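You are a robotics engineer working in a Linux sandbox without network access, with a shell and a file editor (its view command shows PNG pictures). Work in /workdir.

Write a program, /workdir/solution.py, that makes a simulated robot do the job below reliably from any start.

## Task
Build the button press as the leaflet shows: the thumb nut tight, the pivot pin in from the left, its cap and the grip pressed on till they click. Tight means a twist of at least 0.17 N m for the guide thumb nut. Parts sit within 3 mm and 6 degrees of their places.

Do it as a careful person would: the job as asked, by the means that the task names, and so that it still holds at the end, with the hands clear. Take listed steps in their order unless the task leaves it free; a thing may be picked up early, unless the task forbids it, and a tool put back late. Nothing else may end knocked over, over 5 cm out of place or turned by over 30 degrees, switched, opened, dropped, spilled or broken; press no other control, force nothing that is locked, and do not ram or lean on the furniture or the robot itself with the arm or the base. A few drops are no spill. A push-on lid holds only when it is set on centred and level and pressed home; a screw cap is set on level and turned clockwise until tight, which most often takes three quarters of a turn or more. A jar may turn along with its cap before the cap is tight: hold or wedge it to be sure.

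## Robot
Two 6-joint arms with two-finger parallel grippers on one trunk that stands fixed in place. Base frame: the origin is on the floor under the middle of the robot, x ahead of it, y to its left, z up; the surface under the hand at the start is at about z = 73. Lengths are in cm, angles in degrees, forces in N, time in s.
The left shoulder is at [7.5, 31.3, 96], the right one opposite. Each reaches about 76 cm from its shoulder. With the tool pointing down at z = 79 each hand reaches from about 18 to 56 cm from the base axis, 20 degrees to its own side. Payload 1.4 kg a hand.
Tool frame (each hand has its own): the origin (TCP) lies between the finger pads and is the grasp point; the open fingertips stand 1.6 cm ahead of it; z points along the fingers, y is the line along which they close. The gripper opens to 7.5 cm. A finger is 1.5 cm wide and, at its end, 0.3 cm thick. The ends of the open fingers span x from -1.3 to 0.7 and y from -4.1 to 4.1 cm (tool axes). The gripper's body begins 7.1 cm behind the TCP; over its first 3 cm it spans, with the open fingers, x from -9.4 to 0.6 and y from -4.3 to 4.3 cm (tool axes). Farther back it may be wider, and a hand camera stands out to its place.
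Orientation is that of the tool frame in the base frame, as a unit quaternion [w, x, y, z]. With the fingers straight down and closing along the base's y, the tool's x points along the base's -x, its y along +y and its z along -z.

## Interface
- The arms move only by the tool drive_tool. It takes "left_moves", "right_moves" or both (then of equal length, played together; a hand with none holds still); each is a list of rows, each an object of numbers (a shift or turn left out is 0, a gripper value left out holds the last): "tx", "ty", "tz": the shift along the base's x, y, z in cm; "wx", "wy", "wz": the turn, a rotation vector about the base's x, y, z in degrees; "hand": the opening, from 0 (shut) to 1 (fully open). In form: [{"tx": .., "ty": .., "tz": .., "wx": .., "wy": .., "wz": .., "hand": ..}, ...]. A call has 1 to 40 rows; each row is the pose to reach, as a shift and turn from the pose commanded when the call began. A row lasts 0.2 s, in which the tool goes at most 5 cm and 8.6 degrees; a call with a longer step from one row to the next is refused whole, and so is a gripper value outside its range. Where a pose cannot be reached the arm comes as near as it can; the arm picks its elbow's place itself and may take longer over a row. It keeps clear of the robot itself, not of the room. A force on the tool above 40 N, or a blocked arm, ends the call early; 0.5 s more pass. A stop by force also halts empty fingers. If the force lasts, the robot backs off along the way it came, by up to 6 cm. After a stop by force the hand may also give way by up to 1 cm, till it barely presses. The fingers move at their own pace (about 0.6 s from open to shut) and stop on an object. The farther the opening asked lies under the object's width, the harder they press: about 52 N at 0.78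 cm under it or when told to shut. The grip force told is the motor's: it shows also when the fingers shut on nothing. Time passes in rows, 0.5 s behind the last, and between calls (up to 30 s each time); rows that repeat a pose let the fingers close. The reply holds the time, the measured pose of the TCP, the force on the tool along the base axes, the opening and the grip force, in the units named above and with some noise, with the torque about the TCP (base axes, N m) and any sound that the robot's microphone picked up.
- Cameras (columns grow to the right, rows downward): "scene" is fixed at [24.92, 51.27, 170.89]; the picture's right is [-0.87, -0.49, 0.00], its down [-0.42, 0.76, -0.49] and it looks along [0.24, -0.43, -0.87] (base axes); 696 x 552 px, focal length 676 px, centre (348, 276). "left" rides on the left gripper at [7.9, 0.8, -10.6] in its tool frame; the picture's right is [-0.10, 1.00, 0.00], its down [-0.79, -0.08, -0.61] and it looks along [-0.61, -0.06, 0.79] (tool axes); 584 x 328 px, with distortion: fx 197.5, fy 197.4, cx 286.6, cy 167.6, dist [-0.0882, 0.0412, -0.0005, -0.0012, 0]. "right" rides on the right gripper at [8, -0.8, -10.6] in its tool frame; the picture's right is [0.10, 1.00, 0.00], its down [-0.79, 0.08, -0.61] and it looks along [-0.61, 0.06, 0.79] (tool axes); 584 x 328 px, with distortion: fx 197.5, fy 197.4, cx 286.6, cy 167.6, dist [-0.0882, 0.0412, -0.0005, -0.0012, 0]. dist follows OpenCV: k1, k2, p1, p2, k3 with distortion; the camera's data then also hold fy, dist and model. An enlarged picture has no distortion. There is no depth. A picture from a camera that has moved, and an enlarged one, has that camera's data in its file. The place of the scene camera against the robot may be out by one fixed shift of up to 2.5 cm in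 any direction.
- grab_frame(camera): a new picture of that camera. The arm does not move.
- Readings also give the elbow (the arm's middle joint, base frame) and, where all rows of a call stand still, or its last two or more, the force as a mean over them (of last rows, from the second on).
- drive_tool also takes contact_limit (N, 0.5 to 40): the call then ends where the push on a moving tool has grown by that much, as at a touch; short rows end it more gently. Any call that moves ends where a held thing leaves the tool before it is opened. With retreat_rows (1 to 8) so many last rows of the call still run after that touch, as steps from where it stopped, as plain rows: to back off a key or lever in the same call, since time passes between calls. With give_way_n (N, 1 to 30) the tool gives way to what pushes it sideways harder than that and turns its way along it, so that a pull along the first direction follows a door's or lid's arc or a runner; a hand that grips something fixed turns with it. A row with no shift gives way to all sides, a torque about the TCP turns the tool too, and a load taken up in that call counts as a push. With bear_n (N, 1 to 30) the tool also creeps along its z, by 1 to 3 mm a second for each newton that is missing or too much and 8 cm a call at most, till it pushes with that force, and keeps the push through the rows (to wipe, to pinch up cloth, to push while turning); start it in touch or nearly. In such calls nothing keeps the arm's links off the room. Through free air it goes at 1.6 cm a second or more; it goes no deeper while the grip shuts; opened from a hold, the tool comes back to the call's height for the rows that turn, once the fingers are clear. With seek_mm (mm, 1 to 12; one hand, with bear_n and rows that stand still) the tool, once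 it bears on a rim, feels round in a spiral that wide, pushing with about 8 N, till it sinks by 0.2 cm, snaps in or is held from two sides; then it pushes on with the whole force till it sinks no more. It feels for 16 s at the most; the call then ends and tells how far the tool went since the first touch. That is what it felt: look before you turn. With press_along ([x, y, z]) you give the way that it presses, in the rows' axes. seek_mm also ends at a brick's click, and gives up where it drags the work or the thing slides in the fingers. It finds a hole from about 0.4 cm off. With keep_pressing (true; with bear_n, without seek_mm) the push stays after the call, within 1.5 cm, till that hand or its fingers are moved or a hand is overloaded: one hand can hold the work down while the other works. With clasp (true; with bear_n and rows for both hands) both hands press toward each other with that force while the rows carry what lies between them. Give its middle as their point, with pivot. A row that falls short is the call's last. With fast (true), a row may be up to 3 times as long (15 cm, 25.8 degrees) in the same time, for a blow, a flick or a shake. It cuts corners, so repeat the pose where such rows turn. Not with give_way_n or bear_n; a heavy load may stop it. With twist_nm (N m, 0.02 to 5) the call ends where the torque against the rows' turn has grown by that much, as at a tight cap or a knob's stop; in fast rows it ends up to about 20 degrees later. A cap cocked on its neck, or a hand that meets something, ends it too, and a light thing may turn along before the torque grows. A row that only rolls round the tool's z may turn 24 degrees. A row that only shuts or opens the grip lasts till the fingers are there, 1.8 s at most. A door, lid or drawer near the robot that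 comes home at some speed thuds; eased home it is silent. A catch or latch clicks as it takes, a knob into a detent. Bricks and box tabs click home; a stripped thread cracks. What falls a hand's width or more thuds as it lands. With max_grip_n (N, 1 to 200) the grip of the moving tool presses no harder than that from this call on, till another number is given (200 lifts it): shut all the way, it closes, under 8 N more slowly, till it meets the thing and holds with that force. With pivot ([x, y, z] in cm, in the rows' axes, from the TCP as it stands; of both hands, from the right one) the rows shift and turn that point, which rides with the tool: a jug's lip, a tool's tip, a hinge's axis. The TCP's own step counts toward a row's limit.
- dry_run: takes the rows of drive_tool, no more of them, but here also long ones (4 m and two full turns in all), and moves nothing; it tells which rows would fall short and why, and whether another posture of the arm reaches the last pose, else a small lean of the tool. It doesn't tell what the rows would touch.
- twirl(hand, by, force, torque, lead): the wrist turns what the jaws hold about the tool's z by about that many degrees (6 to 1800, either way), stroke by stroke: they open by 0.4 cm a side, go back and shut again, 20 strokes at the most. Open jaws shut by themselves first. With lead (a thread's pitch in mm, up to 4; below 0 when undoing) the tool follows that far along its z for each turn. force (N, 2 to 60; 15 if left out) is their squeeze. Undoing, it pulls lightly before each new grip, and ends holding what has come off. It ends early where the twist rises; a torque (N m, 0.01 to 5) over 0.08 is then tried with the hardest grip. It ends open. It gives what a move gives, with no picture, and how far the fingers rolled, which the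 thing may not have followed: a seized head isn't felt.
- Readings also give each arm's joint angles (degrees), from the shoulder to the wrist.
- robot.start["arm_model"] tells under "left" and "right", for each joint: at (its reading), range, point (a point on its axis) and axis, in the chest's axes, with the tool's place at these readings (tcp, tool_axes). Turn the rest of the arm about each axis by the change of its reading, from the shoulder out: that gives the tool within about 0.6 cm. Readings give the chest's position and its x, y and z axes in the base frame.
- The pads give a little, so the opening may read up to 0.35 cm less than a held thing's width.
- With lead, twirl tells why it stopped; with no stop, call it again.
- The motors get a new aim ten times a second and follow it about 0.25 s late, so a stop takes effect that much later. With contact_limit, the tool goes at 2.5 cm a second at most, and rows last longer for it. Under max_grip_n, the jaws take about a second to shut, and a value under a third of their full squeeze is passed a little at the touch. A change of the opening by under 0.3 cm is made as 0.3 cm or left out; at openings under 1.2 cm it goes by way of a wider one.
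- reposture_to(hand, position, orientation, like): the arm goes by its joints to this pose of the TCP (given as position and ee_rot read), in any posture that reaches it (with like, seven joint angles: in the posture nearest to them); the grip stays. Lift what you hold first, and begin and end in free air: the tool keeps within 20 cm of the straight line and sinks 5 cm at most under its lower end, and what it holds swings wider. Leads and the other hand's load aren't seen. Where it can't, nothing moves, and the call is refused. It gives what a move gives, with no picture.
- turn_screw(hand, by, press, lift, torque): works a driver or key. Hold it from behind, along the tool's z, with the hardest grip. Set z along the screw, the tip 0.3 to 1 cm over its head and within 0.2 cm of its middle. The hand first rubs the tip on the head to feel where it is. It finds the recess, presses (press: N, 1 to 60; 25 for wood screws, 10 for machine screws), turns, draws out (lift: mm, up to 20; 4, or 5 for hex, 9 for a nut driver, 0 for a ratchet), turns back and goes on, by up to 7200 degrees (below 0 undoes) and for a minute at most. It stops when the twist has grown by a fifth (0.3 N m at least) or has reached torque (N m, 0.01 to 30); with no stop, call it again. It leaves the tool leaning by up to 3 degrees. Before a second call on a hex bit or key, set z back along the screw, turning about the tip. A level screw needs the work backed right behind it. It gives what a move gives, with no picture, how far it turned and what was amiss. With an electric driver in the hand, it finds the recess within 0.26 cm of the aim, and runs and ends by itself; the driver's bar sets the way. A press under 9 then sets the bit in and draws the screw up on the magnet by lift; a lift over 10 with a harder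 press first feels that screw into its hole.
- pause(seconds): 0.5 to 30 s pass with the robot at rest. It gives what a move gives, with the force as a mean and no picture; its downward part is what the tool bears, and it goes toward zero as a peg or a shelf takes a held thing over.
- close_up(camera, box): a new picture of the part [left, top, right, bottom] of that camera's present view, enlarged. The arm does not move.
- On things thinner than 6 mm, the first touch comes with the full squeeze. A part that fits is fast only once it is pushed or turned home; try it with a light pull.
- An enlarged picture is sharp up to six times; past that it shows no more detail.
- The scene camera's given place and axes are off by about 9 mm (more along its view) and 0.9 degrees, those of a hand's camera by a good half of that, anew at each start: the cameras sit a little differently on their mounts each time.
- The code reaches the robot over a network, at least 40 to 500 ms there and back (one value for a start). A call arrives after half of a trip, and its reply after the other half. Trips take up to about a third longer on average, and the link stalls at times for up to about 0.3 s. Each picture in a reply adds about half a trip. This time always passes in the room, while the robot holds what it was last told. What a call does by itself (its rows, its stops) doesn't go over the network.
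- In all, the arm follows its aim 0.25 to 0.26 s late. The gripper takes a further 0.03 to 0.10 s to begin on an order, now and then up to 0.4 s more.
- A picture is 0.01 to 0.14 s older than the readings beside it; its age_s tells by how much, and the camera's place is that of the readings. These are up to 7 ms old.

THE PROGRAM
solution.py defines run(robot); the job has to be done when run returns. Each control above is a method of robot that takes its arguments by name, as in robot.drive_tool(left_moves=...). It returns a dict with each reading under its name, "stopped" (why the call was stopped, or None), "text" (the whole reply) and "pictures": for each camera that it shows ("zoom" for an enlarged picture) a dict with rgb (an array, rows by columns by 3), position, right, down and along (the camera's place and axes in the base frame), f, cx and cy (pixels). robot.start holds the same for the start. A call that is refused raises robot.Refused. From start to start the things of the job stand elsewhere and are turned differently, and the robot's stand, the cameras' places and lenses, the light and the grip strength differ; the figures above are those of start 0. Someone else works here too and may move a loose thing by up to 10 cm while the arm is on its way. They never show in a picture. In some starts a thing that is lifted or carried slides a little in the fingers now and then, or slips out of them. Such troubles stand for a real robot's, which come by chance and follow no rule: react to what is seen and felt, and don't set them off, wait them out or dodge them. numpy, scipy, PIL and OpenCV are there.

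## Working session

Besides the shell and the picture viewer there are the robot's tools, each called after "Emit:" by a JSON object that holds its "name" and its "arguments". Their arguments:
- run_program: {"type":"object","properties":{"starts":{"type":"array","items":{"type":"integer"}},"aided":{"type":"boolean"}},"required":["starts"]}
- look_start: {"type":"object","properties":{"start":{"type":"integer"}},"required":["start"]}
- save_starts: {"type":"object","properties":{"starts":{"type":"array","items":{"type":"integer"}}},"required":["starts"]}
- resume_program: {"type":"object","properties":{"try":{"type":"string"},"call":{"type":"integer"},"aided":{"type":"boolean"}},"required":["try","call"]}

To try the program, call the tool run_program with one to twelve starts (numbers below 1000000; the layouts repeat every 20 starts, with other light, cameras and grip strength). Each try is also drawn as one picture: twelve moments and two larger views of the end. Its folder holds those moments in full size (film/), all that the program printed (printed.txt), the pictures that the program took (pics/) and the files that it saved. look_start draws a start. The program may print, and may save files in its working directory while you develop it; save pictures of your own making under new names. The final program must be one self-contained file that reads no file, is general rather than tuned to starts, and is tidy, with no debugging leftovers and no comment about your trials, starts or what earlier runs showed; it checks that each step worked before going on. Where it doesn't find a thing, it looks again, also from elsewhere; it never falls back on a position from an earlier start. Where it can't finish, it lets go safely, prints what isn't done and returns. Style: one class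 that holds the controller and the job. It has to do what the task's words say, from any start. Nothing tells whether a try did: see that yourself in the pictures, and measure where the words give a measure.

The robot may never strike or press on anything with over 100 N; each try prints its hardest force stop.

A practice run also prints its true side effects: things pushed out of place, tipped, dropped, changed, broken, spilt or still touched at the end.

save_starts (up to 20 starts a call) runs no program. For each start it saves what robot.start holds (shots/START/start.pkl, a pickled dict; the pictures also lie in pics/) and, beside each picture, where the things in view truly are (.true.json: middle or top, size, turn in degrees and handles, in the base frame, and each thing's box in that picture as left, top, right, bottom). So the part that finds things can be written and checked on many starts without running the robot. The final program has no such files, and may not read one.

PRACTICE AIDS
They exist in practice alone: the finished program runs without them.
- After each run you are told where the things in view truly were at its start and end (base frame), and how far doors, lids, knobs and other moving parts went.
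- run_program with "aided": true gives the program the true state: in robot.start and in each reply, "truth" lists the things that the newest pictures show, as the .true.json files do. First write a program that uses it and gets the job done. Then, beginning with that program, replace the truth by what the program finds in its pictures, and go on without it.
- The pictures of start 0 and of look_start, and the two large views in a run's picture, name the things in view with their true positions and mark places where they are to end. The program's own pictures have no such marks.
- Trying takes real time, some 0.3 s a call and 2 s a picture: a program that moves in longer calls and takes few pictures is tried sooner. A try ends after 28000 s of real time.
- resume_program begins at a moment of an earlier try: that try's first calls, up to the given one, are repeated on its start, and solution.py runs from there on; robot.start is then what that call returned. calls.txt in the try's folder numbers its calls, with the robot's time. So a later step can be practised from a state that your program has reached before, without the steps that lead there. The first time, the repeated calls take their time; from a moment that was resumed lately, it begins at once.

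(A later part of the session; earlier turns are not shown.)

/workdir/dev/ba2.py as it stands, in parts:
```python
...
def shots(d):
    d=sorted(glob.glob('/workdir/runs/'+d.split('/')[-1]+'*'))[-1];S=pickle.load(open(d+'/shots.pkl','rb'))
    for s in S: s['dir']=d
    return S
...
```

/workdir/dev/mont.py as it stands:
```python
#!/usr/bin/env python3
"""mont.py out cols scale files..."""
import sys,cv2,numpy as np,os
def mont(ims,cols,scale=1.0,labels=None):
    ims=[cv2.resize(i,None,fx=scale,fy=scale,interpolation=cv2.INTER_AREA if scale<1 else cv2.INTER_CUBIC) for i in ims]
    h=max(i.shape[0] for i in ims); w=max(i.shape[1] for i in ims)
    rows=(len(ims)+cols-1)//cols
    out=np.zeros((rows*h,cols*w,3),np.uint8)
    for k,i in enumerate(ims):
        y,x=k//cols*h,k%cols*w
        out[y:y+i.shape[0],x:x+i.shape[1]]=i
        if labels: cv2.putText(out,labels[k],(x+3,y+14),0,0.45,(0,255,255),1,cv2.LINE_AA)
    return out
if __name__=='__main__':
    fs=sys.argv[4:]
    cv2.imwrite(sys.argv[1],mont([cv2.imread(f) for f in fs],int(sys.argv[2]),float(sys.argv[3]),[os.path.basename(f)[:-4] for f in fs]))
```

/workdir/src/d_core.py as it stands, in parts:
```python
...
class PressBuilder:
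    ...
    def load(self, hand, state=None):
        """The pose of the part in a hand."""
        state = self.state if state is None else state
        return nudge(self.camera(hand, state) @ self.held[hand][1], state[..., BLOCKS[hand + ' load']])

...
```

```bash
cd /workdir; cat src/g_haul.py src/h_job.py
```

```text
    # ------------------------------------------------------------ hauling the frame to where both hands can work on it

    def in_the_way(self, frames, name):
        """How near a loose part comes to the base of the frame at each of its poses."""
        corners = corners_of(boxes_at(self.loose[name], PARTS[name].boxes))
        corners[:, 2] = self.level() + 2
        return distance(apply(inverse(frames), np.unique(corners.round(1), axis=0)), [box_of(*WOOD[:2], (-9, 20))]).min(-1)

    def haul_way(self):
        """Stances on the frame's way home: clear of what must stay, and past as few loose parts as may be."""
        start = stance_of(self.frame())
        staying = [*self.fixtures, *boxes_at(self.loose['block'], PARTS['block'].boxes), box_of((0, TABLE_FRONT), (-99, 99), (0, 99))]
        parts = [name for name in self.loose if name != 'block']

        def costs(ways):
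            stances = np.concatenate([np.linspace(ways[:, i], ways[:, i + 1], 8, axis=1) for i in range(3)], 1)
            frames = frame_at(stances, self.level())
            tight = np.maximum(3 - distance(apply(frames, BASE_RIM), staying, 3.).min(-1), 0)
            swept = sum(np.clip(4 - self.in_the_way(frames, name).min(1), 0, 1.5) for name in parts)
            far = np.maximum(np.hypot(stances[..., 0] - 6, 30 - np.abs(stances[..., 1])) - 52, 0).mean(1)
            off = np.c_[ways[:, -1, :2] - HOME[:2], wrap(ways[:, -1, 2] - HOME[2])] / HOME_SPREAD
            length = np.linalg.norm(np.diff(ways, axis=1) * STANCE_CM, axis=2).sum(1)
            return (tight ** 3).mean(1) * 3 + tight.max(1) + swept + far / 3 + 2 * (off ** 4).sum(1) + (off ** 2).sum(1) + length / 8

        swing, found = wrap(HOME[2] - start[2]), []
        for degrees in [swing, swing, swing - 360 * np.sign(swing) * (abs(swing) > 140)]:
            way = np.linspace(start, [*HOME[:2], start[2] + degrees], 4)
            for width in (8, 6, 5, 4, 3, 2, 2, 1, 1):
                ways = way + self.random.normal(size=(150, 4, 3)) * width / STANCE_CM * [[0], [1], [1], [.4]] * self.random.random((150, 4, 1))
                ways[0] = way
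                cost = costs(ways)
                way = ways[cost.argmin()]
            found.append((cost.min(), way))
        way = min(found, key=lambda entry: entry[0])[1]
        marks = np.r_[0, np.cumsum(np.linalg.norm(np.diff(way, axis=0) * STANCE_CM, axis=1) + 1e-9)]
        return np.array([np.interp(np.linspace(0, marks[-1], 2 + int(marks[-1])), marks, column) for column in way.T]).T

    def haul_loads(self, hand, frames, grasp):
        """For each step from one pose of the frame to the next: the easiest wrench on it, and its share of what the hand bears."""
        feet = apply(frames, FEET)
        wrenches, efforts = [], []
        for before, T, at, to in zip(frames, frames @ grasp, feet, feet[1:]):
            q = joints_for(hand, T)[0]
            forces = np.r_[[-Z], Z - FRICTION * unit(to - at)]
            arms = np.r_[[apply(before, FRAME_MIDDLE + .8 * Y)], at] - T[:3, 3]
            choices = -FOOT_LOADS @ np.c_[forces, np.cross(arms, forces) / 100]
            J = jacobian(hand, q, (0, 0, 0))
            leads = np.degrees(choices @ np.r_[np.degrees(J[:3]) / 100, J[3:]] / STIFFNESS)
            shares = np.c_[leads / MOST_LEAD, choices[:, 3:] @ T[:3, :3] / GRASP_BEARS]
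            effort = (shares ** 6).sum(1) ** (1 / 6) + (self.spare_angle(hand, q + leads) < 0)
            wrenches.append(choices[effort.argmin()])
            efforts.append(effort.min())
        return np.array(wrenches), np.array(efforts)

    def haul_grasp(self, way):
        """The hand and the grasp on the frame that take it farthest along a way with ease, and how many stances that is."""
        frames, plans = frame_at(way[:41], self.level()), []
        for hand in SIDE:
            q, spare = self.reach(hand, frames[:, None] @ HAUL_GRASPS)
            q_back, spare_back = self.reach(hand, frames[0] @ HAUL_GRASPS @ shift(0, 0, -4))
            able = np.logical_and.accumulate((spare > 3) & (np.abs(q[..., 4]) < 65) & (spare_back > 2))
            others = self.obstacles(hand, ['arm', 'frame'])
            for i in np.flatnonzero(able[1]):
                if self.room(hand, np.array([q[0, i], q_back[i]]), 7., boxes_at(frames[0], FRAME_BOXES))[0].min() > .3:
                    count = np.logical_and.accumulate(able[:, i] & (self.room(hand, q[:, i], 7., others)[1] > 1)).sum()
                    if count > 1:
                        efforts = np.repeat(self.haul_loads(hand, frames[:count:2] if count > 2 else frames[:2], HAUL_GRASPS[i])[1], 2)
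                        steps = np.arange(1, count)
                        worst = np.maximum.accumulate(np.resize(np.r_[efforts, efforts[-1]], count - 1))
                        cost = worst + 1.5 * np.maximum(worst - .85, 0) + 2.5 * (1 / steps - 1 / len(way)) + self.random.random() / 20
                        plans.append((cost.min(), hand, HAUL_GRASPS[i], steps[cost.argmin()] + 1))
        if not plans:
            raise Trouble('no hand reaches the frame')
        return min(plans, key=lambda plan: plan[0])[1:]

    def haul(self, way):
        """Takes the frame by its top, bears part of its weight and slides it some way."""
        hand, grasp, count = self.haul_grasp(way)
        before = self.frame()
        q = self.reach(hand, before @ grasp @ shift(0, 0, -4))[0]
        self.clear_of(hand, q)
        self.travel(hand, q, 7.)
        if not self.see_frame(self.look(hand, apply(before, (0, 3, 17)), 11), 1.) or np.abs(between(before, self.frame())).max() > 2.5:
            return
        self.slide(hand, self.frame() @ grasp, 1.)
        self.settle(hand, self.frame() @ grasp, within=.2)
        self.set_gap(hand, 0, max_grip_n=200)
        if abs(self.gap[hand] - 3.75) < .5:
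            self.drag(hand, way[:count] + np.outer(.7 ** np.arange(count), stance_gap(way[0], stance_of(self.frame()))))
        self.follow(hand, self.joints(hand)[None], free=False)
        self.set_gap(hand, FULL_GAP)
        self.slide(hand, self.tool(hand) @ shift(0, 0, -3), 1., free=False)

    def drag(self, hand, way):
        """Slides the held frame through stances, aiming farther ahead where it lags."""
        grasp, level = inverse(self.frame()) @ self.tool(hand), self.level()
        wrenches = self.haul_loads(hand, frame_at(way, level), grasp)[0]
        rows = [(0, wrenches[0] * share) for share in (.3, .6, .85)] + list(enumerate(wrenches, 1))
        rows += rows[-1:] * 5
        ahead, here = np.zeros(3), way[0]
        for first in range(0, len(rows), 7):
            steps, loads = map(np.array, zip(*rows[first:first + 7]))
            done = self.push(hand, frame_at(way[steps] + ahead, level) @ grasp, (0, 0, 0), loads[:, :3], loads[:, 3:])
            T = self.tool(hand)
            R = turn(2, heading(T[:3, 1]) - heading(grasp[:3, 1]))
            here = stance_of(pose(R, T[:3, 3] - R @ grasp[:3, 3]))
            behind = stance_gap(here, way[steps[-1]])
            if not done or np.linalg.norm(behind * STANCE_CM) > 4.5 or self.gap[hand] < 3:
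                break
            ahead += .6 * behind
        if done:
            self.push(hand, self.tool(hand), (0, 0, 0), np.outer([.6, .3, 0], loads[-1, :3]), np.outer([.6, .3, 0], loads[-1, 3:]))
        self.unsettle_frame(1.5, 5, frame_at(here, level))

    def clear_away(self, name, keep_off=()):
        """Sets a loose part down at a free place where it is easy to take."""
        hand, grasp, place = self.plan(name, SIDE, 0, keep_off)
        if self.take(hand, name, grasp):
            self.set_down(hand, place, keep_off)

    def bring_home(self):
        """Brings the frame to where both hands can work on it, and first clears its way."""
        way = None
        for _ in range(25):
            here = stance_of(self.frame())
            if (np.abs(stance_gap(here, HOME)) < .8 * HOME_SPREAD).all():
                return
            if way is None or np.linalg.norm(stance_gap(here, way) * STANCE_CM, axis=1).min() > 3.5:
                way = self.haul_way()
            way = way[np.linalg.norm(stance_gap(here, way) * STANCE_CM, axis=1).argmin():]
            if len(way) < 3:
                return
            frames = frame_at(way, self.level())
            hindering = [name for name in self.loose if name != 'block' and self.hinders(frames, name)]
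            try:
                if hindering:
                    self.clear_away(hindering[0], [box for T in frames[::-2] for box in boxes_at(T, FRAME_BOXES[:1])])
                else:
                    self.haul(way)
            except Trouble as trouble:
                self.recover(trouble)
            self.survey()
        raise Trouble('the frame could not be brought within reach')

    def hinders(self, frames, name):
        near = self.in_the_way(frames, name)
        return near.min() < min(2.5, near[0] - .3) or near[-1] < 2.5

    # ------------------------------------------------------------ the steps of the leaflet

    def leave(self, hand):
        """Leaves the held part at its seat and draws the hand back."""
        name = self.held[hand][0]
        self.let_go(hand)
        self.seated[name] = PARTS[name].seat
        self.slide(hand, self.tool(hand) @ shift(0, 0, -2.5), .6)

    def insert(self, name):
        """Puts a part into its hole or over its stud."""
        hand, seat = self.fetch(name, ['left'] if name == 'pin' else SIDE)
        self.approach(hand, seat, PARTS[name].depth)
        self.enter(hand, seat, PARTS[name].depth)
        if not self.lower(hand, seat, RELEASE.get(name, 0.), 4, twist=4 * (name == 'guide')):
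            raise Trouble(f'the {name} sticks')
        self.leave(hand)

    def put_spring(self, name):
        hand, seat = self.fetch(name)
        self.approach(hand, seat, 0)
        self.align(hand, seat, .35, .07, 3)
        self.stroke(hand, seat, [(rows, 0, 0, -.1, 0, 0, 0, 0, 0, -.7) for rows in (3, 2)])
        self.leave(hand)

    def put_ram(self, name):
        """The ram passes through the spring, which stands loose, and then into the bush."""
        hand, seat = self.fetch(name)
        self.approach(hand, seat, PARTS[name].depth)
        self.align(hand, seat, 9.6, .1, 3)
        self.stroke(hand, seat, [(6, 0, 0, 7.2, 0, 0, 0, 0, 0, 0)])
        self.align(hand, seat, 7.1, .07)
        self.stroke(hand, seat, [(5, 0, 0, 5.5, 0, 0, 0, 0, 0, -1.5)])
        if not self.lower(hand, seat, .3, 4, 2):
            raise Trouble('the ram sticks')
        self.leave(hand)

    def put_lever(self, name):
        """The lever dips into the fork with one edge first, and is laid down with its hole in line with the fork's."""
        hand, seat = self.fetch(name)
        self.approach(hand, seat, PARTS[name].depth)
        for side in (1, -1, 1, -1):
            self.align(hand, seat, 2.9, .1)
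            keys = [(3, -.2, 2.8, 8, 0, 0), (4, -.2, 2.2, 8, 0, 1), (4, 0, 2, 8, 1.5, 1), (5, 0, 1.6, 0, .7, 1), (4, 0, .6, 0, 0, .5)]
            if self.stroke(hand, seat, [(rows, side * x, 0, z, 0, side * lean, 0, side * push, 0, -press)
                                        for rows, x, z, lean, push, press in keys])[2] < 1.6:
                self.align(hand, seat, .25, .06, 3)
                self.stroke(hand, seat, [(rows, 0, 0, -.1, 0, 0, 0, 0, 0, 0) for rows in (3, 2)])
                return self.leave(hand)
            self.slide(hand, self.over_seat(hand, seat, 3.2), .4, free=False)
        raise Trouble('the lever does not go into the fork')

    def put_cap(self, name):
        """The left hand backs the pin while the right one puts the cap on its end."""
        hand, seat = self.fetch(name, ['right'])
        self.approach(hand, seat, PARTS[name].depth)
        self.align(hand, seat, 1.6, .1)
        across = self.frame()[:3, 0]
        self.brace('left', 'pin', across, 32)
        self.enter(hand, seat, PARTS[name].depth)
        self.lower(hand, seat, .1)
        if self.press(hand, -across, 'left', across, lambda force: force - 2, (14, 20, 26)):
            self.fast.add(name)
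        self.leave(hand)
        self.unhand('left')

    def unhand(self, hand):
        self.follow(hand, self.joints(hand)[None], free=False)
        self.set_gap(hand, self.gap[hand] + 1.4)
        self.slide(hand, self.tool(hand) @ shift(0, 0, -2.5), .6)

    def snap_cap(self):
        """Squeezes the pin's head and the cap between the fingers of one hand."""
        grasps = pose(tool_axes(*np.meshgrid([90, -90], np.arange(-60, 76, 5.))), PIVOT + .2 * X).reshape(-1, 4, 4) @ shift(-PINCH)
        hand, grasp = self.best_of({hand: self.grasp_worth(hand, grasps, FULL_GAP, ['pin', 'cap', 'arm']) for hand in SIDE}, grasps)
        self.go_over(hand, grasp, FULL_GAP, 3.5)
        for back in (2.2, 0):
            self.see_frame(self.look(hand, apply(self.frame(), PIVOT), 7))
            self.slide(hand, self.frame() @ grasp @ shift(0, 0, -back), .4, free=back > 0)
            if back:
                self.settle(hand, self.frame() @ grasp @ shift(0, 0, -back), (0, 0, 1.6), self.tool(hand)[:3, 2], .05, 6)
        self.heard = ''
        if np.linalg.norm((self.frame() @ grasp - self.tool(hand))[:3, 3]) < .6:
            self.set_gap(hand, 0, max_grip_n=200)
            self.note(self.robot.pause(seconds=.5))
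        snapped = self.snapped()
        self.set_gap(hand, FULL_GAP)
        self.slide(hand, self.tool(hand) @ shift(0, 0, -3), .5)
        return snapped

    def snap_grip(self):
        """One hand pushes the grip along the rod while the other holds the base down, lest the frame tip."""
        back = self.frame()[:3, 1]
        knob = PARTS['grip'].seat @ grasp_table(KNOB).reshape(-1, 4, 4)
        ends = []
        for hand in SIDE:
            pushes = self.grasp_worth(hand, knob, KNOB.width + 1.2, ['grip', 'arm'], back, 48)
            holds = self.grasp_worth(OTHER[hand], BASE_HOLDS @ shift(0, 0, -.5), 0, ['arm'], -Z, 42)
            for i in np.argsort(-pushes)[:12]:
                boxes = self.arm_boxes(hand, self.reach(hand, self.frame() @ knob[i])[0])
                apart = self.room(OTHER[hand], self.reach(OTHER[hand], self.frame() @ BASE_HOLDS)[0], 0, boxes)[1] > 1.5
                ends.append((pushes[i] + (holds * apart).max(), hand, knob[i], BASE_HOLDS[(holds * apart).argmax()]))
        _, hand, grasp, hold = max(ends, key=lambda end: end[0])
        helper = OTHER[hand]
        self.park(hand)
        self.go_over(helper, hold, 0, 2)
        self.slide(helper, self.frame() @ hold @ shift(0, 0, -.2), .5)
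        self.push(helper, self.frame() @ hold, FINGERTIP, np.outer([1, 3, 3], -Z))
        self.go_over(hand, grasp, KNOB.width + 1.4, 2.5, False)
        self.close_on(hand, grasp, KNOB.width)
        snapped = self.press(hand, back, helper, -Z, lambda force: 1.3 * force - 7, (22, 27, 31, 35, 39, 43))
        self.unhand(hand)
        self.slide(helper, shift(0, 0, 2.5) @ self.tool(helper), .6)
        return snapped

    def nut_strokes(self):
        """The hand, and its grasps on the nut from the start of a stroke to its end."""
        T, plans = self.frame() @ PARTS['nut'].seat @ shift(0, 0, .25), []
        for hand in SIDE:
            cost = self.costs(hand, 'nut', T, GRASPS['nut'], True)
            for count in range(4, 12):
                worst = np.max([np.roll(cost, -k, 1) for k in range(count + 1)], 0) + np.abs(TILTS)[:, None] / 90 - count / 6
                tilt, spin = np.unravel_index(worst.argmin(), worst.shape)
                plans.append((worst.min(), hand, TILTS[tilt], spin * 10 - 180 + np.arange(2 * count, -1, -1) * 5.))
        cost, hand, tilt, spins = min(plans, key=lambda plan: plan[0])
        if not np.isfinite(cost):
            raise Trouble('there is no room to turn the nut')
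        return hand, inverse(self.frame()) @ T @ grasp_poses(PARTS['nut'], np.full(len(spins), tilt), spins)

    def tighten_nut(self):
        """Turns the nut down stroke by stroke till it twice stands a twist well over the one asked for."""
        hand, grasps = self.nut_strokes()
        wide = PARTS['nut'].width + .8
        self.go_over(hand, grasps[-1], wide + .4, 2.5)
        self.slide(hand, self.frame() @ grasps[-1], .6)
        stops = 0
        for stroke in range(int(3600 / (5 * len(grasps)))):
            qs = self.reach(hand, self.frame() @ grasps)[0]
            back = forward(hand, self.aims_for(hand, np.r_[self.joints(hand)[None], qs[::-2], qs[:1]])[0])
            self.drive({hand: back}, {hand: np.r_[[wide] * (len(back) - 1), 0]}, max_grip_n=50 if stops else 25)
            if abs(self.gap[hand] - PARTS['nut'].width) > .45:
                break
            done = self.follow(hand, qs[1:], free=False, twist_nm=FIRM_TWIST if stops else .15)
            early = np.linalg.norm(between(self.frame() @ grasps[-1], self.tool(hand))[3:]) > 2.5 * len(grasps) - 5
            stops = 0 if done else stops + (early or not stops)
            if stops > 2:
                break
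            if stroke % 8 == 7:
                self.see_frame(self.look(hand, apply(self.frame(), STUD), 9))
        self.unhand(hand)
        return stops > 2

    def see_seated(self, name):
        """Looks at a part that was left at its seat; returns how high over it the part is, or None if it is not there."""
        part, marks = PARTS[name], apply(self.place_of(name), core_of(name))
        point = apply(self.place_of(name), np.array(part.hold) * [0, 0, 1])
        marks = marks[distance(marks, boxes_at(self.frame(), FRAME_BOXES)) > .1]
        for attempt in range(3):
            hand = self.view_from_near(point, marks, [*self.seated])
            if not self.see_frame(self.look(hand, point, 9), 1.):
                continue
            T, view = self.place_of(name), self.covered(self.look(hand, point, 3.5 + 2 * (name in ('lever', 'guide'))), name)
            trust = trust_of(.15, .15, .4, 2, 2, 2)
            match = max((fit(part.shape, T @ shift(0, 0, rise), view, trust, (6, 3, 1)) for rise in np.arange(0, 1.3, .2)), key=lambda m: m.score)
            off = between(T, match.pose)
            if match.score > .38 and match.count > 25 and np.abs(off[:2]).max() < .3:
                return off[2]

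    def do_step(self, name):
        """Puts a part on, checks it and makes it fast."""
        if name not in self.seated:
            dict(spring=self.put_spring, ram=self.put_ram, lever=self.put_lever, cap=self.put_cap).get(name, self.insert)(name)
        height = self.see_seated(name)
        if height is None or height > (.9 if name == 'nut' else .3):
            self.forget(name)
            raise Lost(f'the {name} is not at its place')
        fasten = dict(nut=self.tighten_nut, cap=self.snap_cap, grip=self.snap_grip).get(name)
        if fasten and name not in self.fast and not fasten():
            raise Trouble(f'the {name} is not fast')
        self.fast.add(name)

    def recover(self, trouble):
        """Frees the hands after a step that did not work."""
        print('trying again, as', trouble)
        for hand in SIDE:
            if hand in self.held:
                self.withdraw(hand)
                self.set_down(hand)
            elif self.gap[hand] > .5 and self.reply.get(hand + '_gripper_force', 0) > 5:
                self.unhand(hand)

    def withdraw(self, hand):
        """Draws the held part out of its seat, if it is in it."""
        part = PARTS[self.held[hand][0]]
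        seat = self.frame() @ part.seat
        off = apply(inverse(seat), self.load(hand)[:3, 3])
        if np.hypot(*off[:2]) < 1.5 and -1 < off[2] < part.depth + .7:
            self.slide(hand, shift(seat[:3, 2] * (part.depth + 1 - off[2])) @ self.tool(hand), .4, free=False)
            self.check_load(hand)

    def get_ready(self):
        """Finds the frame and what stands around, learns the arms' errors and finds the parts."""
        self.fixtures = [box_of((TABLE_FRONT, 120), (-40, 25), (TABLE, TABLE + 24))]
        for hand in SIDE:
            self.park(hand)
        self.find_frame()
        self.fixtures = self.fixtures_in(self.look('scene'))
        for hand in SIDE:
            self.calibrate(hand)
            self.park(hand)
        self.survey()
        self.fixtures = self.fixtures_in(self.look('scene'))

    def persist(self, task, *arguments, tries=6):
        """Does a task, and after trouble frees the hands, looks around and tries again."""
        trouble = None
        for _ in range(tries):
            try:
                if trouble:
                    self.recover(trouble)
                    self.survey()
                return task(*arguments)
            except Trouble as new:
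                trouble = new
        raise trouble

    def build(self):
        try:
            if not self.loose:
                self.get_ready()
            if not self.seated:
                self.persist(self.bring_home)
            for name in STEPS:
                if name in self.fast:
                    continue
                self.persist(self.survey)
                self.persist(self.do_step, name)
            print('The press is built.')
        except (Trouble, self.robot.Refused) as trouble:
            print(f'Stopped, as {trouble}. Not done:', ', '.join(name for name in STEPS if name not in self.fast))
        for hand in SIDE:
            self.park(hand)


def run(robot):
    PressBuilder(robot).build()
```

```bash
cd /workdir; cat /tmp/r.py; cat dev/off.py; cat dev/show.py; ls runs | tail -20; ls runs/038_start*/cp; nproc; free -g
```

```text
import sys;sys.path.insert(0,'/workdir/dev')
from off import *
s=load('038_start0','home');s.faint=set()
for k in s.loose: s.loose[k][2,3]=s.level()+resting(k,np.eye(3))[2,3]+IN_BLOCK.get(k,0)
for name in ('die','guide'):
  for h in SIDE:
    t=s.options(h,name,s.loose[name])[0];c=s.seating_costs(h,name);tl=np.repeat(TILTS,len(t)//len(TILTS))
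    print(name,h,'take',*[f'{a:.0f}:{b:.1f}' for a,b in zip(tl,t) if b<9],'\n  seat',*[f'{a:.0f}:{b:.1f}' for a,b in zip(tl,c) if b<9])
h,g,p=s.plan('die');s.read[h]=s.reach(h,shift(0,0,2.5)@s.loose['die']@g)[0]-s.offsets(h);s.note_load(h,'die',shift(0,0,2.5)@s.loose.pop('die'))
seat=s.fitting(h,s.frame()@PARTS['die'].seat,True);q=s.reach(h,seat@shift(0,0,2.1)@inverse(s.in_hand(h)))[0];B=s.obstacles(h)
for a in (s.joints(h),q):
    o=s.way_out(h,a,2.3,B);print(a,len(o),s.room(h,o,2.3,B,True))
"""offline builder from saved starts (true layout)"""
import sys,pickle,json,time,glob
__name0=__name__
G={'__name__':'offline'}
exec(open('/workdir/dev/sol.py').read()+'\n'+open('/workdir/dev/spy.py').read(),G)
globals().update({k:v for k,v in G.items() if not k.startswith('__')})
from lay import truth
class Fake:
    Refused=Exception
    def __init__(s,n): s.start=pickle.load(open(f'/workdir/shots/{n}/start.pkl','rb'))
def make(n):
    s=Spy(Fake(n));s.robot.truth={k:dict(v,centre=v.get('centre',v.get('middle'))) for k,v in truth(n).items()}
    s.frame_anchor=s.true_frame();s.true_parts()
    if 'block' not in s.loose: a,b=s.loose['pin'][:3,3],s.loose['die'][:3,3];s.loose['block']=pose(turn(2,heading(b-a)),[*a[:2],73])
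    for h in SIDE: s.read[h]=np.array([50.*SIDE[h],-55,135,45,0,0])
    return s
def at(x,y,yaw): return pose(turn(2,yaw),[x,y,73])@shift(-FRAME_MIDDLE)
def load(run,tag):
    d=sorted(glob.glob('/workdir/runs/'+run+'*'))[-1];f=Fake(0);f.start['pictures']=pickle.load(open(f'{d}/cp/{tag}.pkl','rb'))['lens'];s=Spy(f);s.restore(f'{d}/cp/{tag}.pkl');return s
#!/usr/bin/env python3
"""show.py rundir cols scale ids... -> /tmp/a.png with fitted outlines (id 'r12' = raw)"""
import sys,pickle,cv2,numpy as np,glob
from mont import mont
d=sorted(glob.glob('/workdir/runs/'+sys.argv[1]+'*'))[-1];S=pickle.load(open(d+'/shots.pkl','rb'));ims=[];lab=[]
for a in sys.argv[4:]:
    n=int(a.lstrip('r'));s=S[n];im=cv2.imread(f"{d}/v/{s['n']:03d}.png");F=sorted(s['fits'].values(),key=lambda f:-f[0])[:3]
    if a[0]!='r':
        for (sc,uv,_),col in zip(F,[(0,255,255),(255,0,255),(255,255,0)]):
            for u in uv: cv2.circle(im,tuple(np.round(u*16).astype(int)),14,col,-1,cv2.LINE_AA,4)
    ims.append(cv2.resize(im,None,fx=584/im.shape[1],fy=584/im.shape[1],interpolation=cv2.INTER_AREA) if im.shape[1]!=584 else im);lab.append(f"{s['n']} {s['name']} {s['by']} "+' '.join(f'{f[0]:.2f}' for f in F))
cv2.imwrite('/tmp/a.png',mont(ims,int(sys.argv[2]),float(sys.argv[3]),lab))
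033_start3
034_start3
035_start3
036_start3
037_start21
037_start22
037_start25
037_start26
037_start27
037_start28
037_start30
037_start33
037_start34
037_start36
037_start37
037_start39
038_start0
038_start12
038_start13
038_start5
runs/038_start0/cp:
home.pkl
ready.pkl

runs/038_start12/cp:
die.pkl
home.pkl
ready.pkl

runs/038_start5/cp:
home.pkl
ready.pkl
2
               total        used        free      shared  buff/cache   available
Mem:               3           0           3           0           0           3
Swap:              0           0           0
```

```bash
cd /workdir; grep -v "^   v" runs/038_start5/log.txt | cut -c1-220 | head -120
```

```text
[#4 t=13 real=11 cpu=3] find_frame [] None
[#147 t=166 real=198 cpu=70] inspect_loose ['cap'] None
[#147 t=166 real=198 cpu=70] survey 111 pics; sought ['die', 'guide', 'nut', 'bush', 'spring', 'ram', 'lever', 'pin', 'cap', 'grip', 'block'] errors {'guide': 29.6} frame [ 63.45  -9.75 -14.28] ([63.6, -10.0], -15.0, 0)
[#148 t=166 real=198 cpu=70] CHECKPOINT ready call 148
[#148 t=166 real=200 cpu=71] plan lever right 0 [ 52.87 -38.63]
[#156 t=178 real=207 cpu=71] take right lever True gap 1.59 [25. 45. 96. 41.  0. 60.]
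[#162 t=188 real=216 cpu=72] set_down ['right'] None
[#175 t=198 real=230 cpu=75] forget ['cap'] None
[#202 t=223 real=260 cpu=85] inspect_loose ['cap'] None
[#208 t=232 real=266 cpu=86] inspect_loose ['cap'] None
[#208 t=232 real=266 cpu=86] survey 40 pics; sought [] errors {'guide': 29.6} frame [ 63.45  -9.75 -14.28] ([63.6, -10.0], -15.0, 0)
[#208 t=232 real=266 cpu=86] haul from [ 63.45  -9.75 -14.28] ([63.6, -10.0], -15.0, 0) to [ 48.07 -10.31 -83.94] 22
[#208 t=232 real=266 cpu=86]   grasp right [ 0.   0.2 15.8] tilt 50.0 spin 180.0 22 to [ 48.07 -10.31 -83.94] effort 0.84
   drag True off [ 0.3 -0.5 -0.   0.9 -0.3  1.7] lead [ 1.3 -5.  -1.3  1.4  6.4 -4.5] F [-6.  0. 14.] [ 0.1  0.6 -0.5] gap 3.98
   drag True off [ 0.5 -1.3 -0.2  3.3  0.6  2.9] lead [ 1.6 -3.7 -0.8 -2.   2.5 -0. ] F [-7. -1. 11.] [-0.3 -0.1 -0.6] gap 3.98
   drag True off [ 0.3 -1.7  0.2  4.9  0.2  4.1] lead [ 2.4 -3.7 -1.  -3.2  3.2  0.5] F [-7.  2. 11.] [-0.3  0.  -0.7] gap 3.98
   drag True off [ 0.3 -2.1  0.3  5.3 -0.4  4.2] lead [ 1.1 -2.5 -3.3 -5.4 -3.  -1.8] F [-3. -0. 12.] [-0.1  0.2 -1.4] gap 3.98
   drag True off [ 0.4 -2.3  0.2  6.3 -0.6  5.1] lead [ 1.1 -2.2 -3.9 -7.2 -0.8  0. ] F [-3. -0. 12.] [-0.1  0.2 -1.4] gap 3.98
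   drag True off [-0.2  0.1 -0.1 -0.4 -0.2 -0.1] lead [ 0.2  0.6  0.3 -0.3 -0.3 -0.3] F [-0. -0.  0.] [-0.  0. -0.] gap 3.98
[#221 t=254 real=284 cpu=87] hauled [ 47.88 -11.04 -85.95] ([48.4, -11.1], -86.0, 0)
[#234 t=259 real=297 cpu=91] forget ['cap'] None
[#260 t=286 real=328 cpu=102] inspect_loose ['cap'] None
[#266 t=299 real=336 cpu=103] inspect_loose ['cap'] None
[#266 t=299 real=336 cpu=103] survey 40 pics; sought [] errors {'spring': 1.5, 'guide': 28.7} frame [ 48.16 -11.   -85.24] ([48.4, -11.1], -86.0, 0)
[#266 t=299 real=336 cpu=103] CHECKPOINT home call 266
[#271 t=303 real=342 cpu=105] forget ['die'] None
[#279 t=303 real=349 cpu=107] forget ['cap'] None
[#307 t=327 real=379 cpu=118] inspect_loose ['cap'] None
[#307 t=327 real=379 cpu=118] survey 39 pics; sought [] errors {'spring': 2.1, 'guide': 28.7, 'cap': 10.5} frame [ 48.17 -11.   -85.23] ([48.4, -11.1], -86.0, 0)
[#307 t=327 real=379 cpu=118] STEP die
[#307 t=327 real=379 cpu=118] plan die left 35 [48. 11.]
   settle in 3
[#318 t=342 real=387 cpu=118] take left die True gap 2.26 [-23.  59.  64.  26.  13.  19.]
[#324 t=351 real=395 cpu=118] set_down ['left'] None
[#324 t=351 real=395 cpu=119] plan die left 40 None
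[#333 t=363 real=403 cpu=119] take left die True gap 2.25 [ -6.  55.  88.  36. -40.  90.]
[#334 t=367 real=407 cpu=121] TROUBLE die no free way for the left hand
[#340 t=377 real=415 cpu=121] set_down ['left'] None
[#340 t=377 real=415 cpu=121] recover [Trouble('no free way for the left hand')] None
[#352 t=383 real=430 cpu=126] forget ['cap'] None
[#379 t=414 real=466 cpu=141] inspect_loose ['cap'] None
[#399 t=438 real=489 cpu=149] inspect_loose ['cap'] None
[#399 t=438 real=489 cpu=149] survey 54 pics; sought [] errors {'spring': 2.6, 'guide': 28.7} frame [ 48.17 -11.   -85.23] ([48.4, -11.1], -86.0, 0)
[#399 t=438 real=489 cpu=149] STEP die
[#399 t=438 real=489 cpu=149] plan die left 40 None
[#401 t=445 real=493 cpu=150] take left die False gap 4.35 [ -2.  51.  93.  34. -40.  93.]
[#414 t=453 real=508 cpu=155] forget ['die'] None
[#415 t=453 real=508 cpu=155] forget ['cap'] None
   ! #446 drive_tool None ["right hand out of reach, approached as far as the arm can: row 9 (row 9: the arm would meet the robot's body; short by 2.0 cm and 7.0 degrees)"]
[#447 t=498 real=568 cpu=186] inspect_loose ['cap'] None
[#502 t=544 real=633 cpu=216] inspect_loose ['die'] None
[#531 t=578 real=674 cpu=236] inspect_loose ['die'] None
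[#563 t=613 real=714 cpu=253] inspect_loose ['die'] None
[#592 t=650 real=755 cpu=273] inspect_loose ['die'] None
[#628 t=690 real=800 cpu=295] inspect_loose ['die'] None
[#631 t=696 real=803 cpu=296] TROUBLE die the die is nowhere to be seen
[#631 t=696 real=803 cpu=296] recover [Trouble('the die is nowhere to be seen')] None
[#751 t=799 real=943 cpu=358] inspect_loose ['die'] None
   ! #753 drive_tool None ['right hand out of reach, approached as far as the arm can: row 15 (row 15: joint 4 at its end (1 is at the shoulder); short by 0.7 cm and 4.0 degrees)']
   ! #781 drive_tool None ['right hand out of reach, approached as far as the arm can: row 1 (row 1: joint 4 at its end (1 is at the shoulder); short by 0.6 cm and 3.0 degrees)']
[#782 t=830 real=982 cpu=377] inspect_loose ['die'] None
   ! #809 drive_tool None ['right hand out of reach, approached as far as the arm can: row 1 (row 1: joint 4 at its end (1 is at the shoulder); short by 4.3 cm and 6.0 degrees)']
[#838 t=881 real=1050 cpu=410] inspect_loose ['die'] None
[#838 t=881 real=1050 cpu=410] survey 195 pics; sought ['die'] errors {'spring': 3.2, 'guide': 28.7, 'cap': 11.7, 'die': 55.7} frame [ 48.17 -11.   -85.23] ([48.4, -11.1], -86.0, 0)
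[#838 t=881 real=1050 cpu=410] STEP die
[#838 t=881 real=1050 cpu=410] plan die right 50 [ 39. -58.]
   ! #840 drive_tool None ['right hand out of reach, approached as far as the arm can: row 1 (row 1: joint 4 at its end (1 is at the shoulder); short by 0.7 cm and 7.0 degrees)']
[#841 t=890 real=1056 cpu=411] take right die False gap 4.37 [ -9.  55.  32.  87.  40. 104.]
   ! #842 drive_tool None ['right hand out of reach, approached as far as the arm can: row 1 (row 1: joint 4 at its end (1 is at the shoulder); short by 2.2 cm and 7.0 degrees)']
[#850 t=892 real=1064 cpu=414] survey 8 pics; sought [] errors {'spring': 2.6, 'guide': 28.7, 'cap': 11.6, 'die': 55.7} frame [ 48.16 -11.   -85.24] ([48.4, -11.1], -86.0, 0)
[#850 t=892 real=1065 cpu=414] plan die right 50 [ 36. -55.]
   ! #851 drive_tool None ['right hand out of reach, approached as far as the arm can: row 1 (row 1: joint 4 at its end (1 is at the shoulder); short by 2.4 cm and 8.0 degrees)']
[#852 t=898 real=1066 cpu=414] take right die False gap 4.37 [ -9.  54.  33.  86.  41. 105.]
   ! #853 drive_tool None ['right hand out of reach, approached as far as the arm can: row 1 (row 1: joint 4 at its end (1 is at the shoulder); short by 2.3 cm and 7.0 degrees)']
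[#861 t=899 real=1075 cpu=418] survey 8 pics; sought [] errors {'spring': 3.2, 'guide': 28.7, 'cap': 11.8, 'die': 55.7} frame [ 48.17 -11.   -85.24] ([48.4, -11.1], -86.0, 0)
[#861 t=899 real=1075 cpu=418] plan die right 50 [ 36. -58.]
   ! #862 drive_tool None ['right hand out of reach, approached as far as the arm can: row 1 (row 1: joint 4 at its end (1 is at the shoulder); short by 2.3 cm and 8.0 degrees)']
[#863 t=905 real=1076 cpu=418] take right die False gap 4.37 [ -9.  55.  32.  86.  41. 106.]
   ! #864 drive_tool None ['right hand out of reach, approached as far as the arm can: row 1 (row 1: joint 4 at its end (1 is at the shoulder); short by 2.3 cm and 7.0 degrees)']
[#872 t=906 real=1085 cpu=422] survey 8 pics; sought [] errors {'spring': 2.6, 'guide': 28.7, 'cap': 11.6, 'die': 55.7} frame [ 48.17 -11.   -85.24] ([48.4, -11.1], -86.0, 0)
[#872 t=906 real=1085 cpu=422] plan die right 50 [45. 17.]
   ! #873 drive_tool None ['right hand out of reach, approached as far as the arm can: row 1 (row 1: joint 4 at its end (1 is at the shoulder); short by 2.3 cm and 8.0 degrees)']
[#874 t=912 real=1086 cpu=422] take right die False gap 4.37 [ -9.  55.  32.  86.  42. 108.]
   ! #875 drive_tool None ['right hand out of reach, approached as far as the arm can: row 1 (row 1: joint 4 at its end (1 is at the shoulder); short by 2.3 cm and 7.0 degrees)']
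[#883 t=913 real=1094 cpu=425] survey 8 pics; sought [] errors {'spring': 2.6, 'guide': 28.7, 'cap': 11.5, 'die': 55.7} frame [ 48.17 -10.99 -85.24] ([48.4, -11.1], -86.0, 0)
[#883 t=913 real=1095 cpu=425] plan die right 50 [39. 20.]
   ! #884 drive_tool None ['right hand out of reach, approached as far as the arm can: row 1 (row 1: joint 4 at its end (1 is at the shoulder); short by 2.3 cm and 8.0 degrees)']
[#885 t=919 real=1096 cpu=426] take right die False gap 4.37 [-10.  55.  32.  86.  42. 109.]
   ! #886 drive_tool None ['right hand out of reach, approached as far as the arm can: row 1 (row 1: joint 4 at its end (1 is at the shoulder); short by 2.3 cm and 7.0 degrees)']
[#894 t=920 real=1104 cpu=429] survey 8 pics; sought [] errors {'spring': 3.2, 'guide': 28.7, 'cap': 11.7, 'die': 55.7} frame [ 48.17 -11.   -85.24] ([48.4, -11.1], -86.0, 0)
[#894 t=920 real=1104 cpu=429] plan die right 50 [39. 17.]
   ! #895 drive_tool None ['right hand out of reach, approached as far as the arm can: row 1 (row 1: joint 4 at its end (1 is at the shoulder); short by 2.3 cm and 8.0 degrees)']
[#896 t=926 real=1105 cpu=429] take right die False gap 4.37 [-10.  56.  30.  86.  43. 110.]
   ! #897 drive_tool None ['right hand out of reach, approached as far as the arm can: row 1 (row 1: joint 4 at its end (1 is at the shoulder); short by 2.3 cm and 7.0 degrees)']
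[#905 t=927 real=1114 cpu=432] survey 8 pics; sought [] errors {'spring': 3.2, 'guide': 28.7, 'cap': 12.3, 'die': 55.7} frame [ 48.17 -11.   -85.24] ([48.4, -11.1], -86.0, 0)
[#905 t=927 real=1114 cpu=432] plan die right 50 [45. 14.]
   ! #906 drive_tool None ['right hand out of reach, approached as far as the arm can: row 1 (row 1: joint 4 at its end (1 is at the shoulder); short by 2.4 cm and 8.0 degrees)']
[#907 t=933 real=1115 cpu=433] take right die False gap 4.37 [-10.  56.  31.  86.  44. 111.]
   ! #908 drive_tool None ['right hand out of reach, approached as far as the arm can: row 1 (row 1: joint 4 at its end (1 is at the shoulder); short by 2.2 cm and 7.0 degrees)']
[#916 t=934 real=1124 cpu=436] survey 8 pics; sought [] errors {'spring': 3.2, 'guide': 28.7, 'cap': 11.5, 'die': 55.7} frame [ 48.17 -11.   -85.24] ([48.4, -11.1], -86.0, 0)
[#916 t=934 real=1124 cpu=436] TROUBLE die the die could not be taken
[#916 t=934 real=1124 cpu=436] recover [Trouble('the die could not be taken')] None
   ! #917 drive_tool None ['right hand out of reach, approached as far as the arm can: row 1 (row 1: joint 4 at its end (1 is at the shoulder); short by 2.4 cm and 8.0 degrees)']
[#925 t=940 real=1132 cpu=439] survey 8 pics; sought [] errors {'spring': 3.2, 'guide': 28.7, 'cap': 11.6, 'die': 55.7} frame [ 48.17 -11.   -85.24] ([48.4, -11.1], -86.0, 0)
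[#925 t=940 real=1132 cpu=439] STEP die
[#925 t=940 real=1132 cpu=439] plan die right 50 [ 36. -58.]
   ! #926 drive_tool None ['right hand out of reach, approached as far as the arm can: row 1 (row 1: joint 4 at its end (1 is at the shoulder); short by 2.4 cm and 8.0 degrees)']
[#927 t=945 real=1133 cpu=439] take right die False gap 4.37 [-10.  57.  30.  86.  44. 112.]
   ! #928 drive_tool None ['right hand out of reach, approached as far as the arm can: row 1 (row 1: joint 4 at its end (1 is at the shoulder); short by 2.2 cm and 7.0 degrees)']
[#936 t=946 real=1142 cpu=442] survey 8 pics; sought [] errors {'spring': 3.7, 'guide': 28.7, 'cap': 11.7, 'die': 55.7} frame [ 48.17 -11.   -85.25] ([48.4, -11.1], -86.0, 0)
[#936 t=946 real=1142 cpu=442] plan die right 50 [ 36. -58.]
   ! #937 drive_tool None ['right hand out of reach, approached as far as the arm can: row 1 (row 1: joint 4 at its end (1 is at the shoulder); short by 2.4 cm and 8.0 degrees)']
[#938 t=952 real=1143 cpu=442] take right die False gap 4.37 [-10.  57.  30.  86.  45. 113.]
   ! #939 drive_tool None ['right hand out of reach, approached as far as the arm can: row 1 (row 1: joint 4 at its end (1 is at the shoulder); short by 2.3 cm and 7.0 degrees)']
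[#947 t=953 real=1151 cpu=445] survey 8 pics; sought [] errors {'spring': 3.7, 'guide': 28.7, 'cap': 11.6, 'die': 55.7} frame [ 48.17 -11.   -85.25] ([48.4, -11.1], -86.0, 0)
[#947 t=953 real=1151 cpu=445] plan die right 50 [45. 14.]
   ! #948 drive_tool None ['right hand out of reach, approached as far as the arm can: row 1 (row 1: joint 4 at its end (1 is at the shoulder); short by 2.2 cm and 8.0 degrees)']
[#950 t=959 real=1153 cpu=446] take right die False gap 4.37 [-10.  57.  33.  84.  45. 115.]
   ! #951 drive_tool None ['right hand out of reach, approached as far as the arm can: row 1 (row 1: joint 4 at its end (1 is at the shoulder); short by 2.0 cm and 7.0 degrees)']
[#959 t=960 real=1162 cpu=449] survey 8 pics; sought [] errors {'spring': 3.7, 'guide': 28.7, 'cap': 11.9, 'die': 55.7} frame [ 48.17 -11.   -85.25] ([48.4, -11.1], -86.0, 0)
```

```bash
cd /workdir; grep -n "v[0-9]* " runs/038_start5/log.txt | cut -c1-120 | sed -n '60,135p'; ls runs/038_start5 | head; cat > /tmp/ids.py <<'E'
import sys,pickle,glob
d=sorted(glob.glob('/workdir/runs/'+sys.argv[1]+'*'))[-1];S=pickle.load(open(d+'/shots.pkl','rb'))
for s in S:
    if s['by'] in sys.argv[2:]: print(s['n'],s['call'],s['name'],s['by'],[round(f[0],2) for f in s['fits'].values()])
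E
python /tmp/ids.py 038_start5 inspect_loose take
```

```text
99:   v261 block loose True 0.78 [-0.29  0.22 -0.03]
100:   v262 pin loose True 0.52 [-0.53  0.03  0.5 ]
101:   v263 ram loose True 0.67 [ 0.    0.01 -0.  ]
102:   v264 grip loose True 0.66 [ 0.12 -0.03 -0.47]
103:   v265 bush loose True 0.73 [-0. -0.  0.]
104:   v266 nut loose True 0.80 [ 0.14 -0.01 -0.47]
105:   v267 spring loose True 0.70 [ 0.12  0.24 -0.51]
106:   v268 lever loose True 0.73 [ 0.    0.   -0.01]
107:   v269 cap loose False 0.18 [0. 0. 0.]
109:   v270 die loose True 0.63 [-0.07  0.15 -0.01]
115:   v313 die loose False 0.02 [0. 0. 0.]
117:   v314 scene frame ok 0.59 [-0.  0. -0.  0.  0. -0.]
118:   v316 block loose True 0.78 [ 0.    0.01 -0.02]
119:   v317 pin loose True 0.51 [ 0.22  0.17 -0.5 ]
120:   v318 ram loose True 0.66 [ 0.16  0.24 -0.49]
121:   v319 grip loose True 0.67 [-0.13  0.03  0.48]
122:   v320 bush loose True 0.74 [-0. -0.  0.]
123:   v321 nut loose True 0.80 [-0.16  0.01  0.5 ]
124:   v322 spring loose True 0.70 [ 0.12  0.24 -0.49]
125:   v323 lever loose True 0.72 [-0. -0. -0.]
126:   v324 die loose False 0.01 [0. 0. 0.]
128:   v325 cap loose False 0.61 [0. 0. 0.]
139:   v523 scene frame ok 0.59 [ 0.  0. -0. -0.  0. -0.]
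140:   v525 block loose True 0.77 [ 0. -0. -0.]
141:   v526 pin loose True 0.52 [-0.01  0.    0.  ]
142:   v527 ram loose True 0.66 [-0.   -0.    0.01]
143:   v528 grip loose True 0.67 [ 0.01 -0.   -0.02]
144:   v529 bush loose True 0.72 [-0.   -0.    0.01]
145:   v530 nut loose True 0.81 [-0. -0.  0.]
146:   v531 spring loose True 0.71 [-0.01 -0.01  0.01]
147:   v532 lever loose True 0.72 [-0. -0.  0.]
148:   v533 cap loose True 0.49 [0.31 2.33 0.5 ]
159:   v718 die loose False 0.00 [0. 0. 0.]
162:   v719 scene frame ok 0.59 [-0. -0. -0. -0.  0. -0.]
163:   v721 block loose True 0.77 [ 0.    0.   -0.01]
164:   v722 pin loose True 0.52 [-0.01 -0.    0.  ]
165:   v723 ram loose True 0.66 [-0.17 -0.25  0.5 ]
166:   v724 bush loose True 0.72 [-0. -0.  0.]
167:   v725 spring loose True 0.70 [-0.13 -0.23  0.49]
168:   v726 cap loose True 0.48 [0.23 0.09 0.5 ]
172:   v727 die loose False 0.00 [0. 0. 0.]
175:   v728 scene frame ok 0.60 [ 0.  0. -0.  0.  0. -0.]
176:   v730 block loose True 0.77 [ 0.    0.   -0.01]
177:   v731 pin loose True 0.53 [-0.01 -0.    0.  ]
178:   v732 ram loose True 0.67 [-0.  0.  0.]
179:   v733 bush loose True 0.72 [-0.  0.  0.]
180:   v734 spring loose True 0.70 [ 0.13  0.23 -0.5 ]
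181:   v735 cap loose True 0.47 [-0.32 -0.13  0.  ]
185:   v736 die loose False 0.00 [0. 0. 0.]
188:   v737 scene frame ok 0.59 [-0.  0. -0.  0.  0. -0.]
189:   v739 block loose True 0.77 [ 0.    0.   -0.01]
190:   v740 pin loose True 0.52 [-0. -0.  0.]
191:   v741 ram loose True 0.66 [-0. -0.  0.]
192:   v742 bush loose True 0.72 [-0. -0.  0.]
193:   v743 spring loose True 0.70 [-0.13 -0.23  0.49]
194:   v744 cap loose True 0.47 [0.33 0.13 0.  ]
198:   v745 die loose False 0.00 [0. 0. 0.]
201:   v746 scene frame ok 0.59 [ 0. -0. -0. -0.  0. -0.]
202:   v748 block loose True 0.77 [ 0.  0. -0.]
203:   v749 pin loose True 0.53 [-0.01  0.   -0.  ]
204:   v750 ram loose True 0.67 [-0.  0. -0.]
205:   v751 bush loose True 0.72 [-0. -0.  0.]
206:   v752 spring loose True 0.70 [-0.    0.   -0.01]
207:   v753 cap loose True 0.47 [ 0.09  0.04 -0.5 ]
211:   v754 die loose False 0.00 [0. 0. 0.]
214:   v755 scene frame ok 0.59 [-0.  0.  0.  0. -0. -0.]
215:   v757 block loose True 0.77 [ 0.  0. -0.]
216:   v758 pin loose True 0.52 [-0. -0.  0.]
217:   v759 ram loose True 0.67 [0. 0. 0.]
218:   v760 bush loose True 0.72 [ 0. -0.  0.]
219:   v761 spring loose True 0.70 [ 0.13  0.24 -0.5 ]
220:   v762 cap loose True 0.47 [-0.33 -0.13 -0.  ]
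224:   v763 die loose False 0.00 [0. 0. 0.]
227:   v764 scene frame ok 0.59 [ 0.  0.  0. -0. -0. -0.]
228:   v766 block loose True 0.77 [ 0.  0. -0.]
229:   v767 pin loose True 0.51 [-0. -0.  0.]
calls.txt
cp
film
film.png
log.txt
pics
printed.txt
shots.pkl
solution.py
v
125 147 right inspect_loose [0.56]
127 150 right take [0.71]
128 152 right take [0.73]
167 202 right inspect_loose [0.17]
170 208 right inspect_loose [0.64]
208 260 left inspect_loose [0.32]
211 266 right inspect_loose [0.59]
250 307 right inspect_loose [0.55]
251 309 left take [0.6]
252 311 left take [0.58]
255 327 left take [0.77]
256 329 left take [0.76]
295 379 left inspect_loose [0.52]
312 399 right inspect_loose [0.58]
313 401 left take [0.02]
356 447 right inspect_loose [0.55]
408 502 right inspect_loose [0.36]
435 531 right inspect_loose [0.34]
463 563 left inspect_loose [0.28]
489 592 right inspect_loose [0.17]
521 628 left inspect_loose [0.19]
636 751 right inspect_loose [0.31]
664 782 right inspect_loose [0.89]
717 838 left inspect_loose [0.54]
718 841 right take []
727 852 right take []
736 863 right take []
745 874 right take []
754 885 right take []
763 896 right take []
772 907 right take []
789 927 right take []
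798 938 right take []
807 950 right take [0.05]
816 962 right take [0.1]
825 974 right take [0.08]
834 986 right take [0.08]
843 998 right take [0.12]
860 1019 right take [0.13]
869 1031 right take [0.19]
878 1043 right take [0.22]
888 1056 right take [0.25]
898 1069 right take [0.25]
```

```bash
cd /workdir/dev; python show.py 038_start5 3 0.8 r256 r257 r258 313 r324 r326 408 435 463 664 717 167
```

```text
(no output)
```

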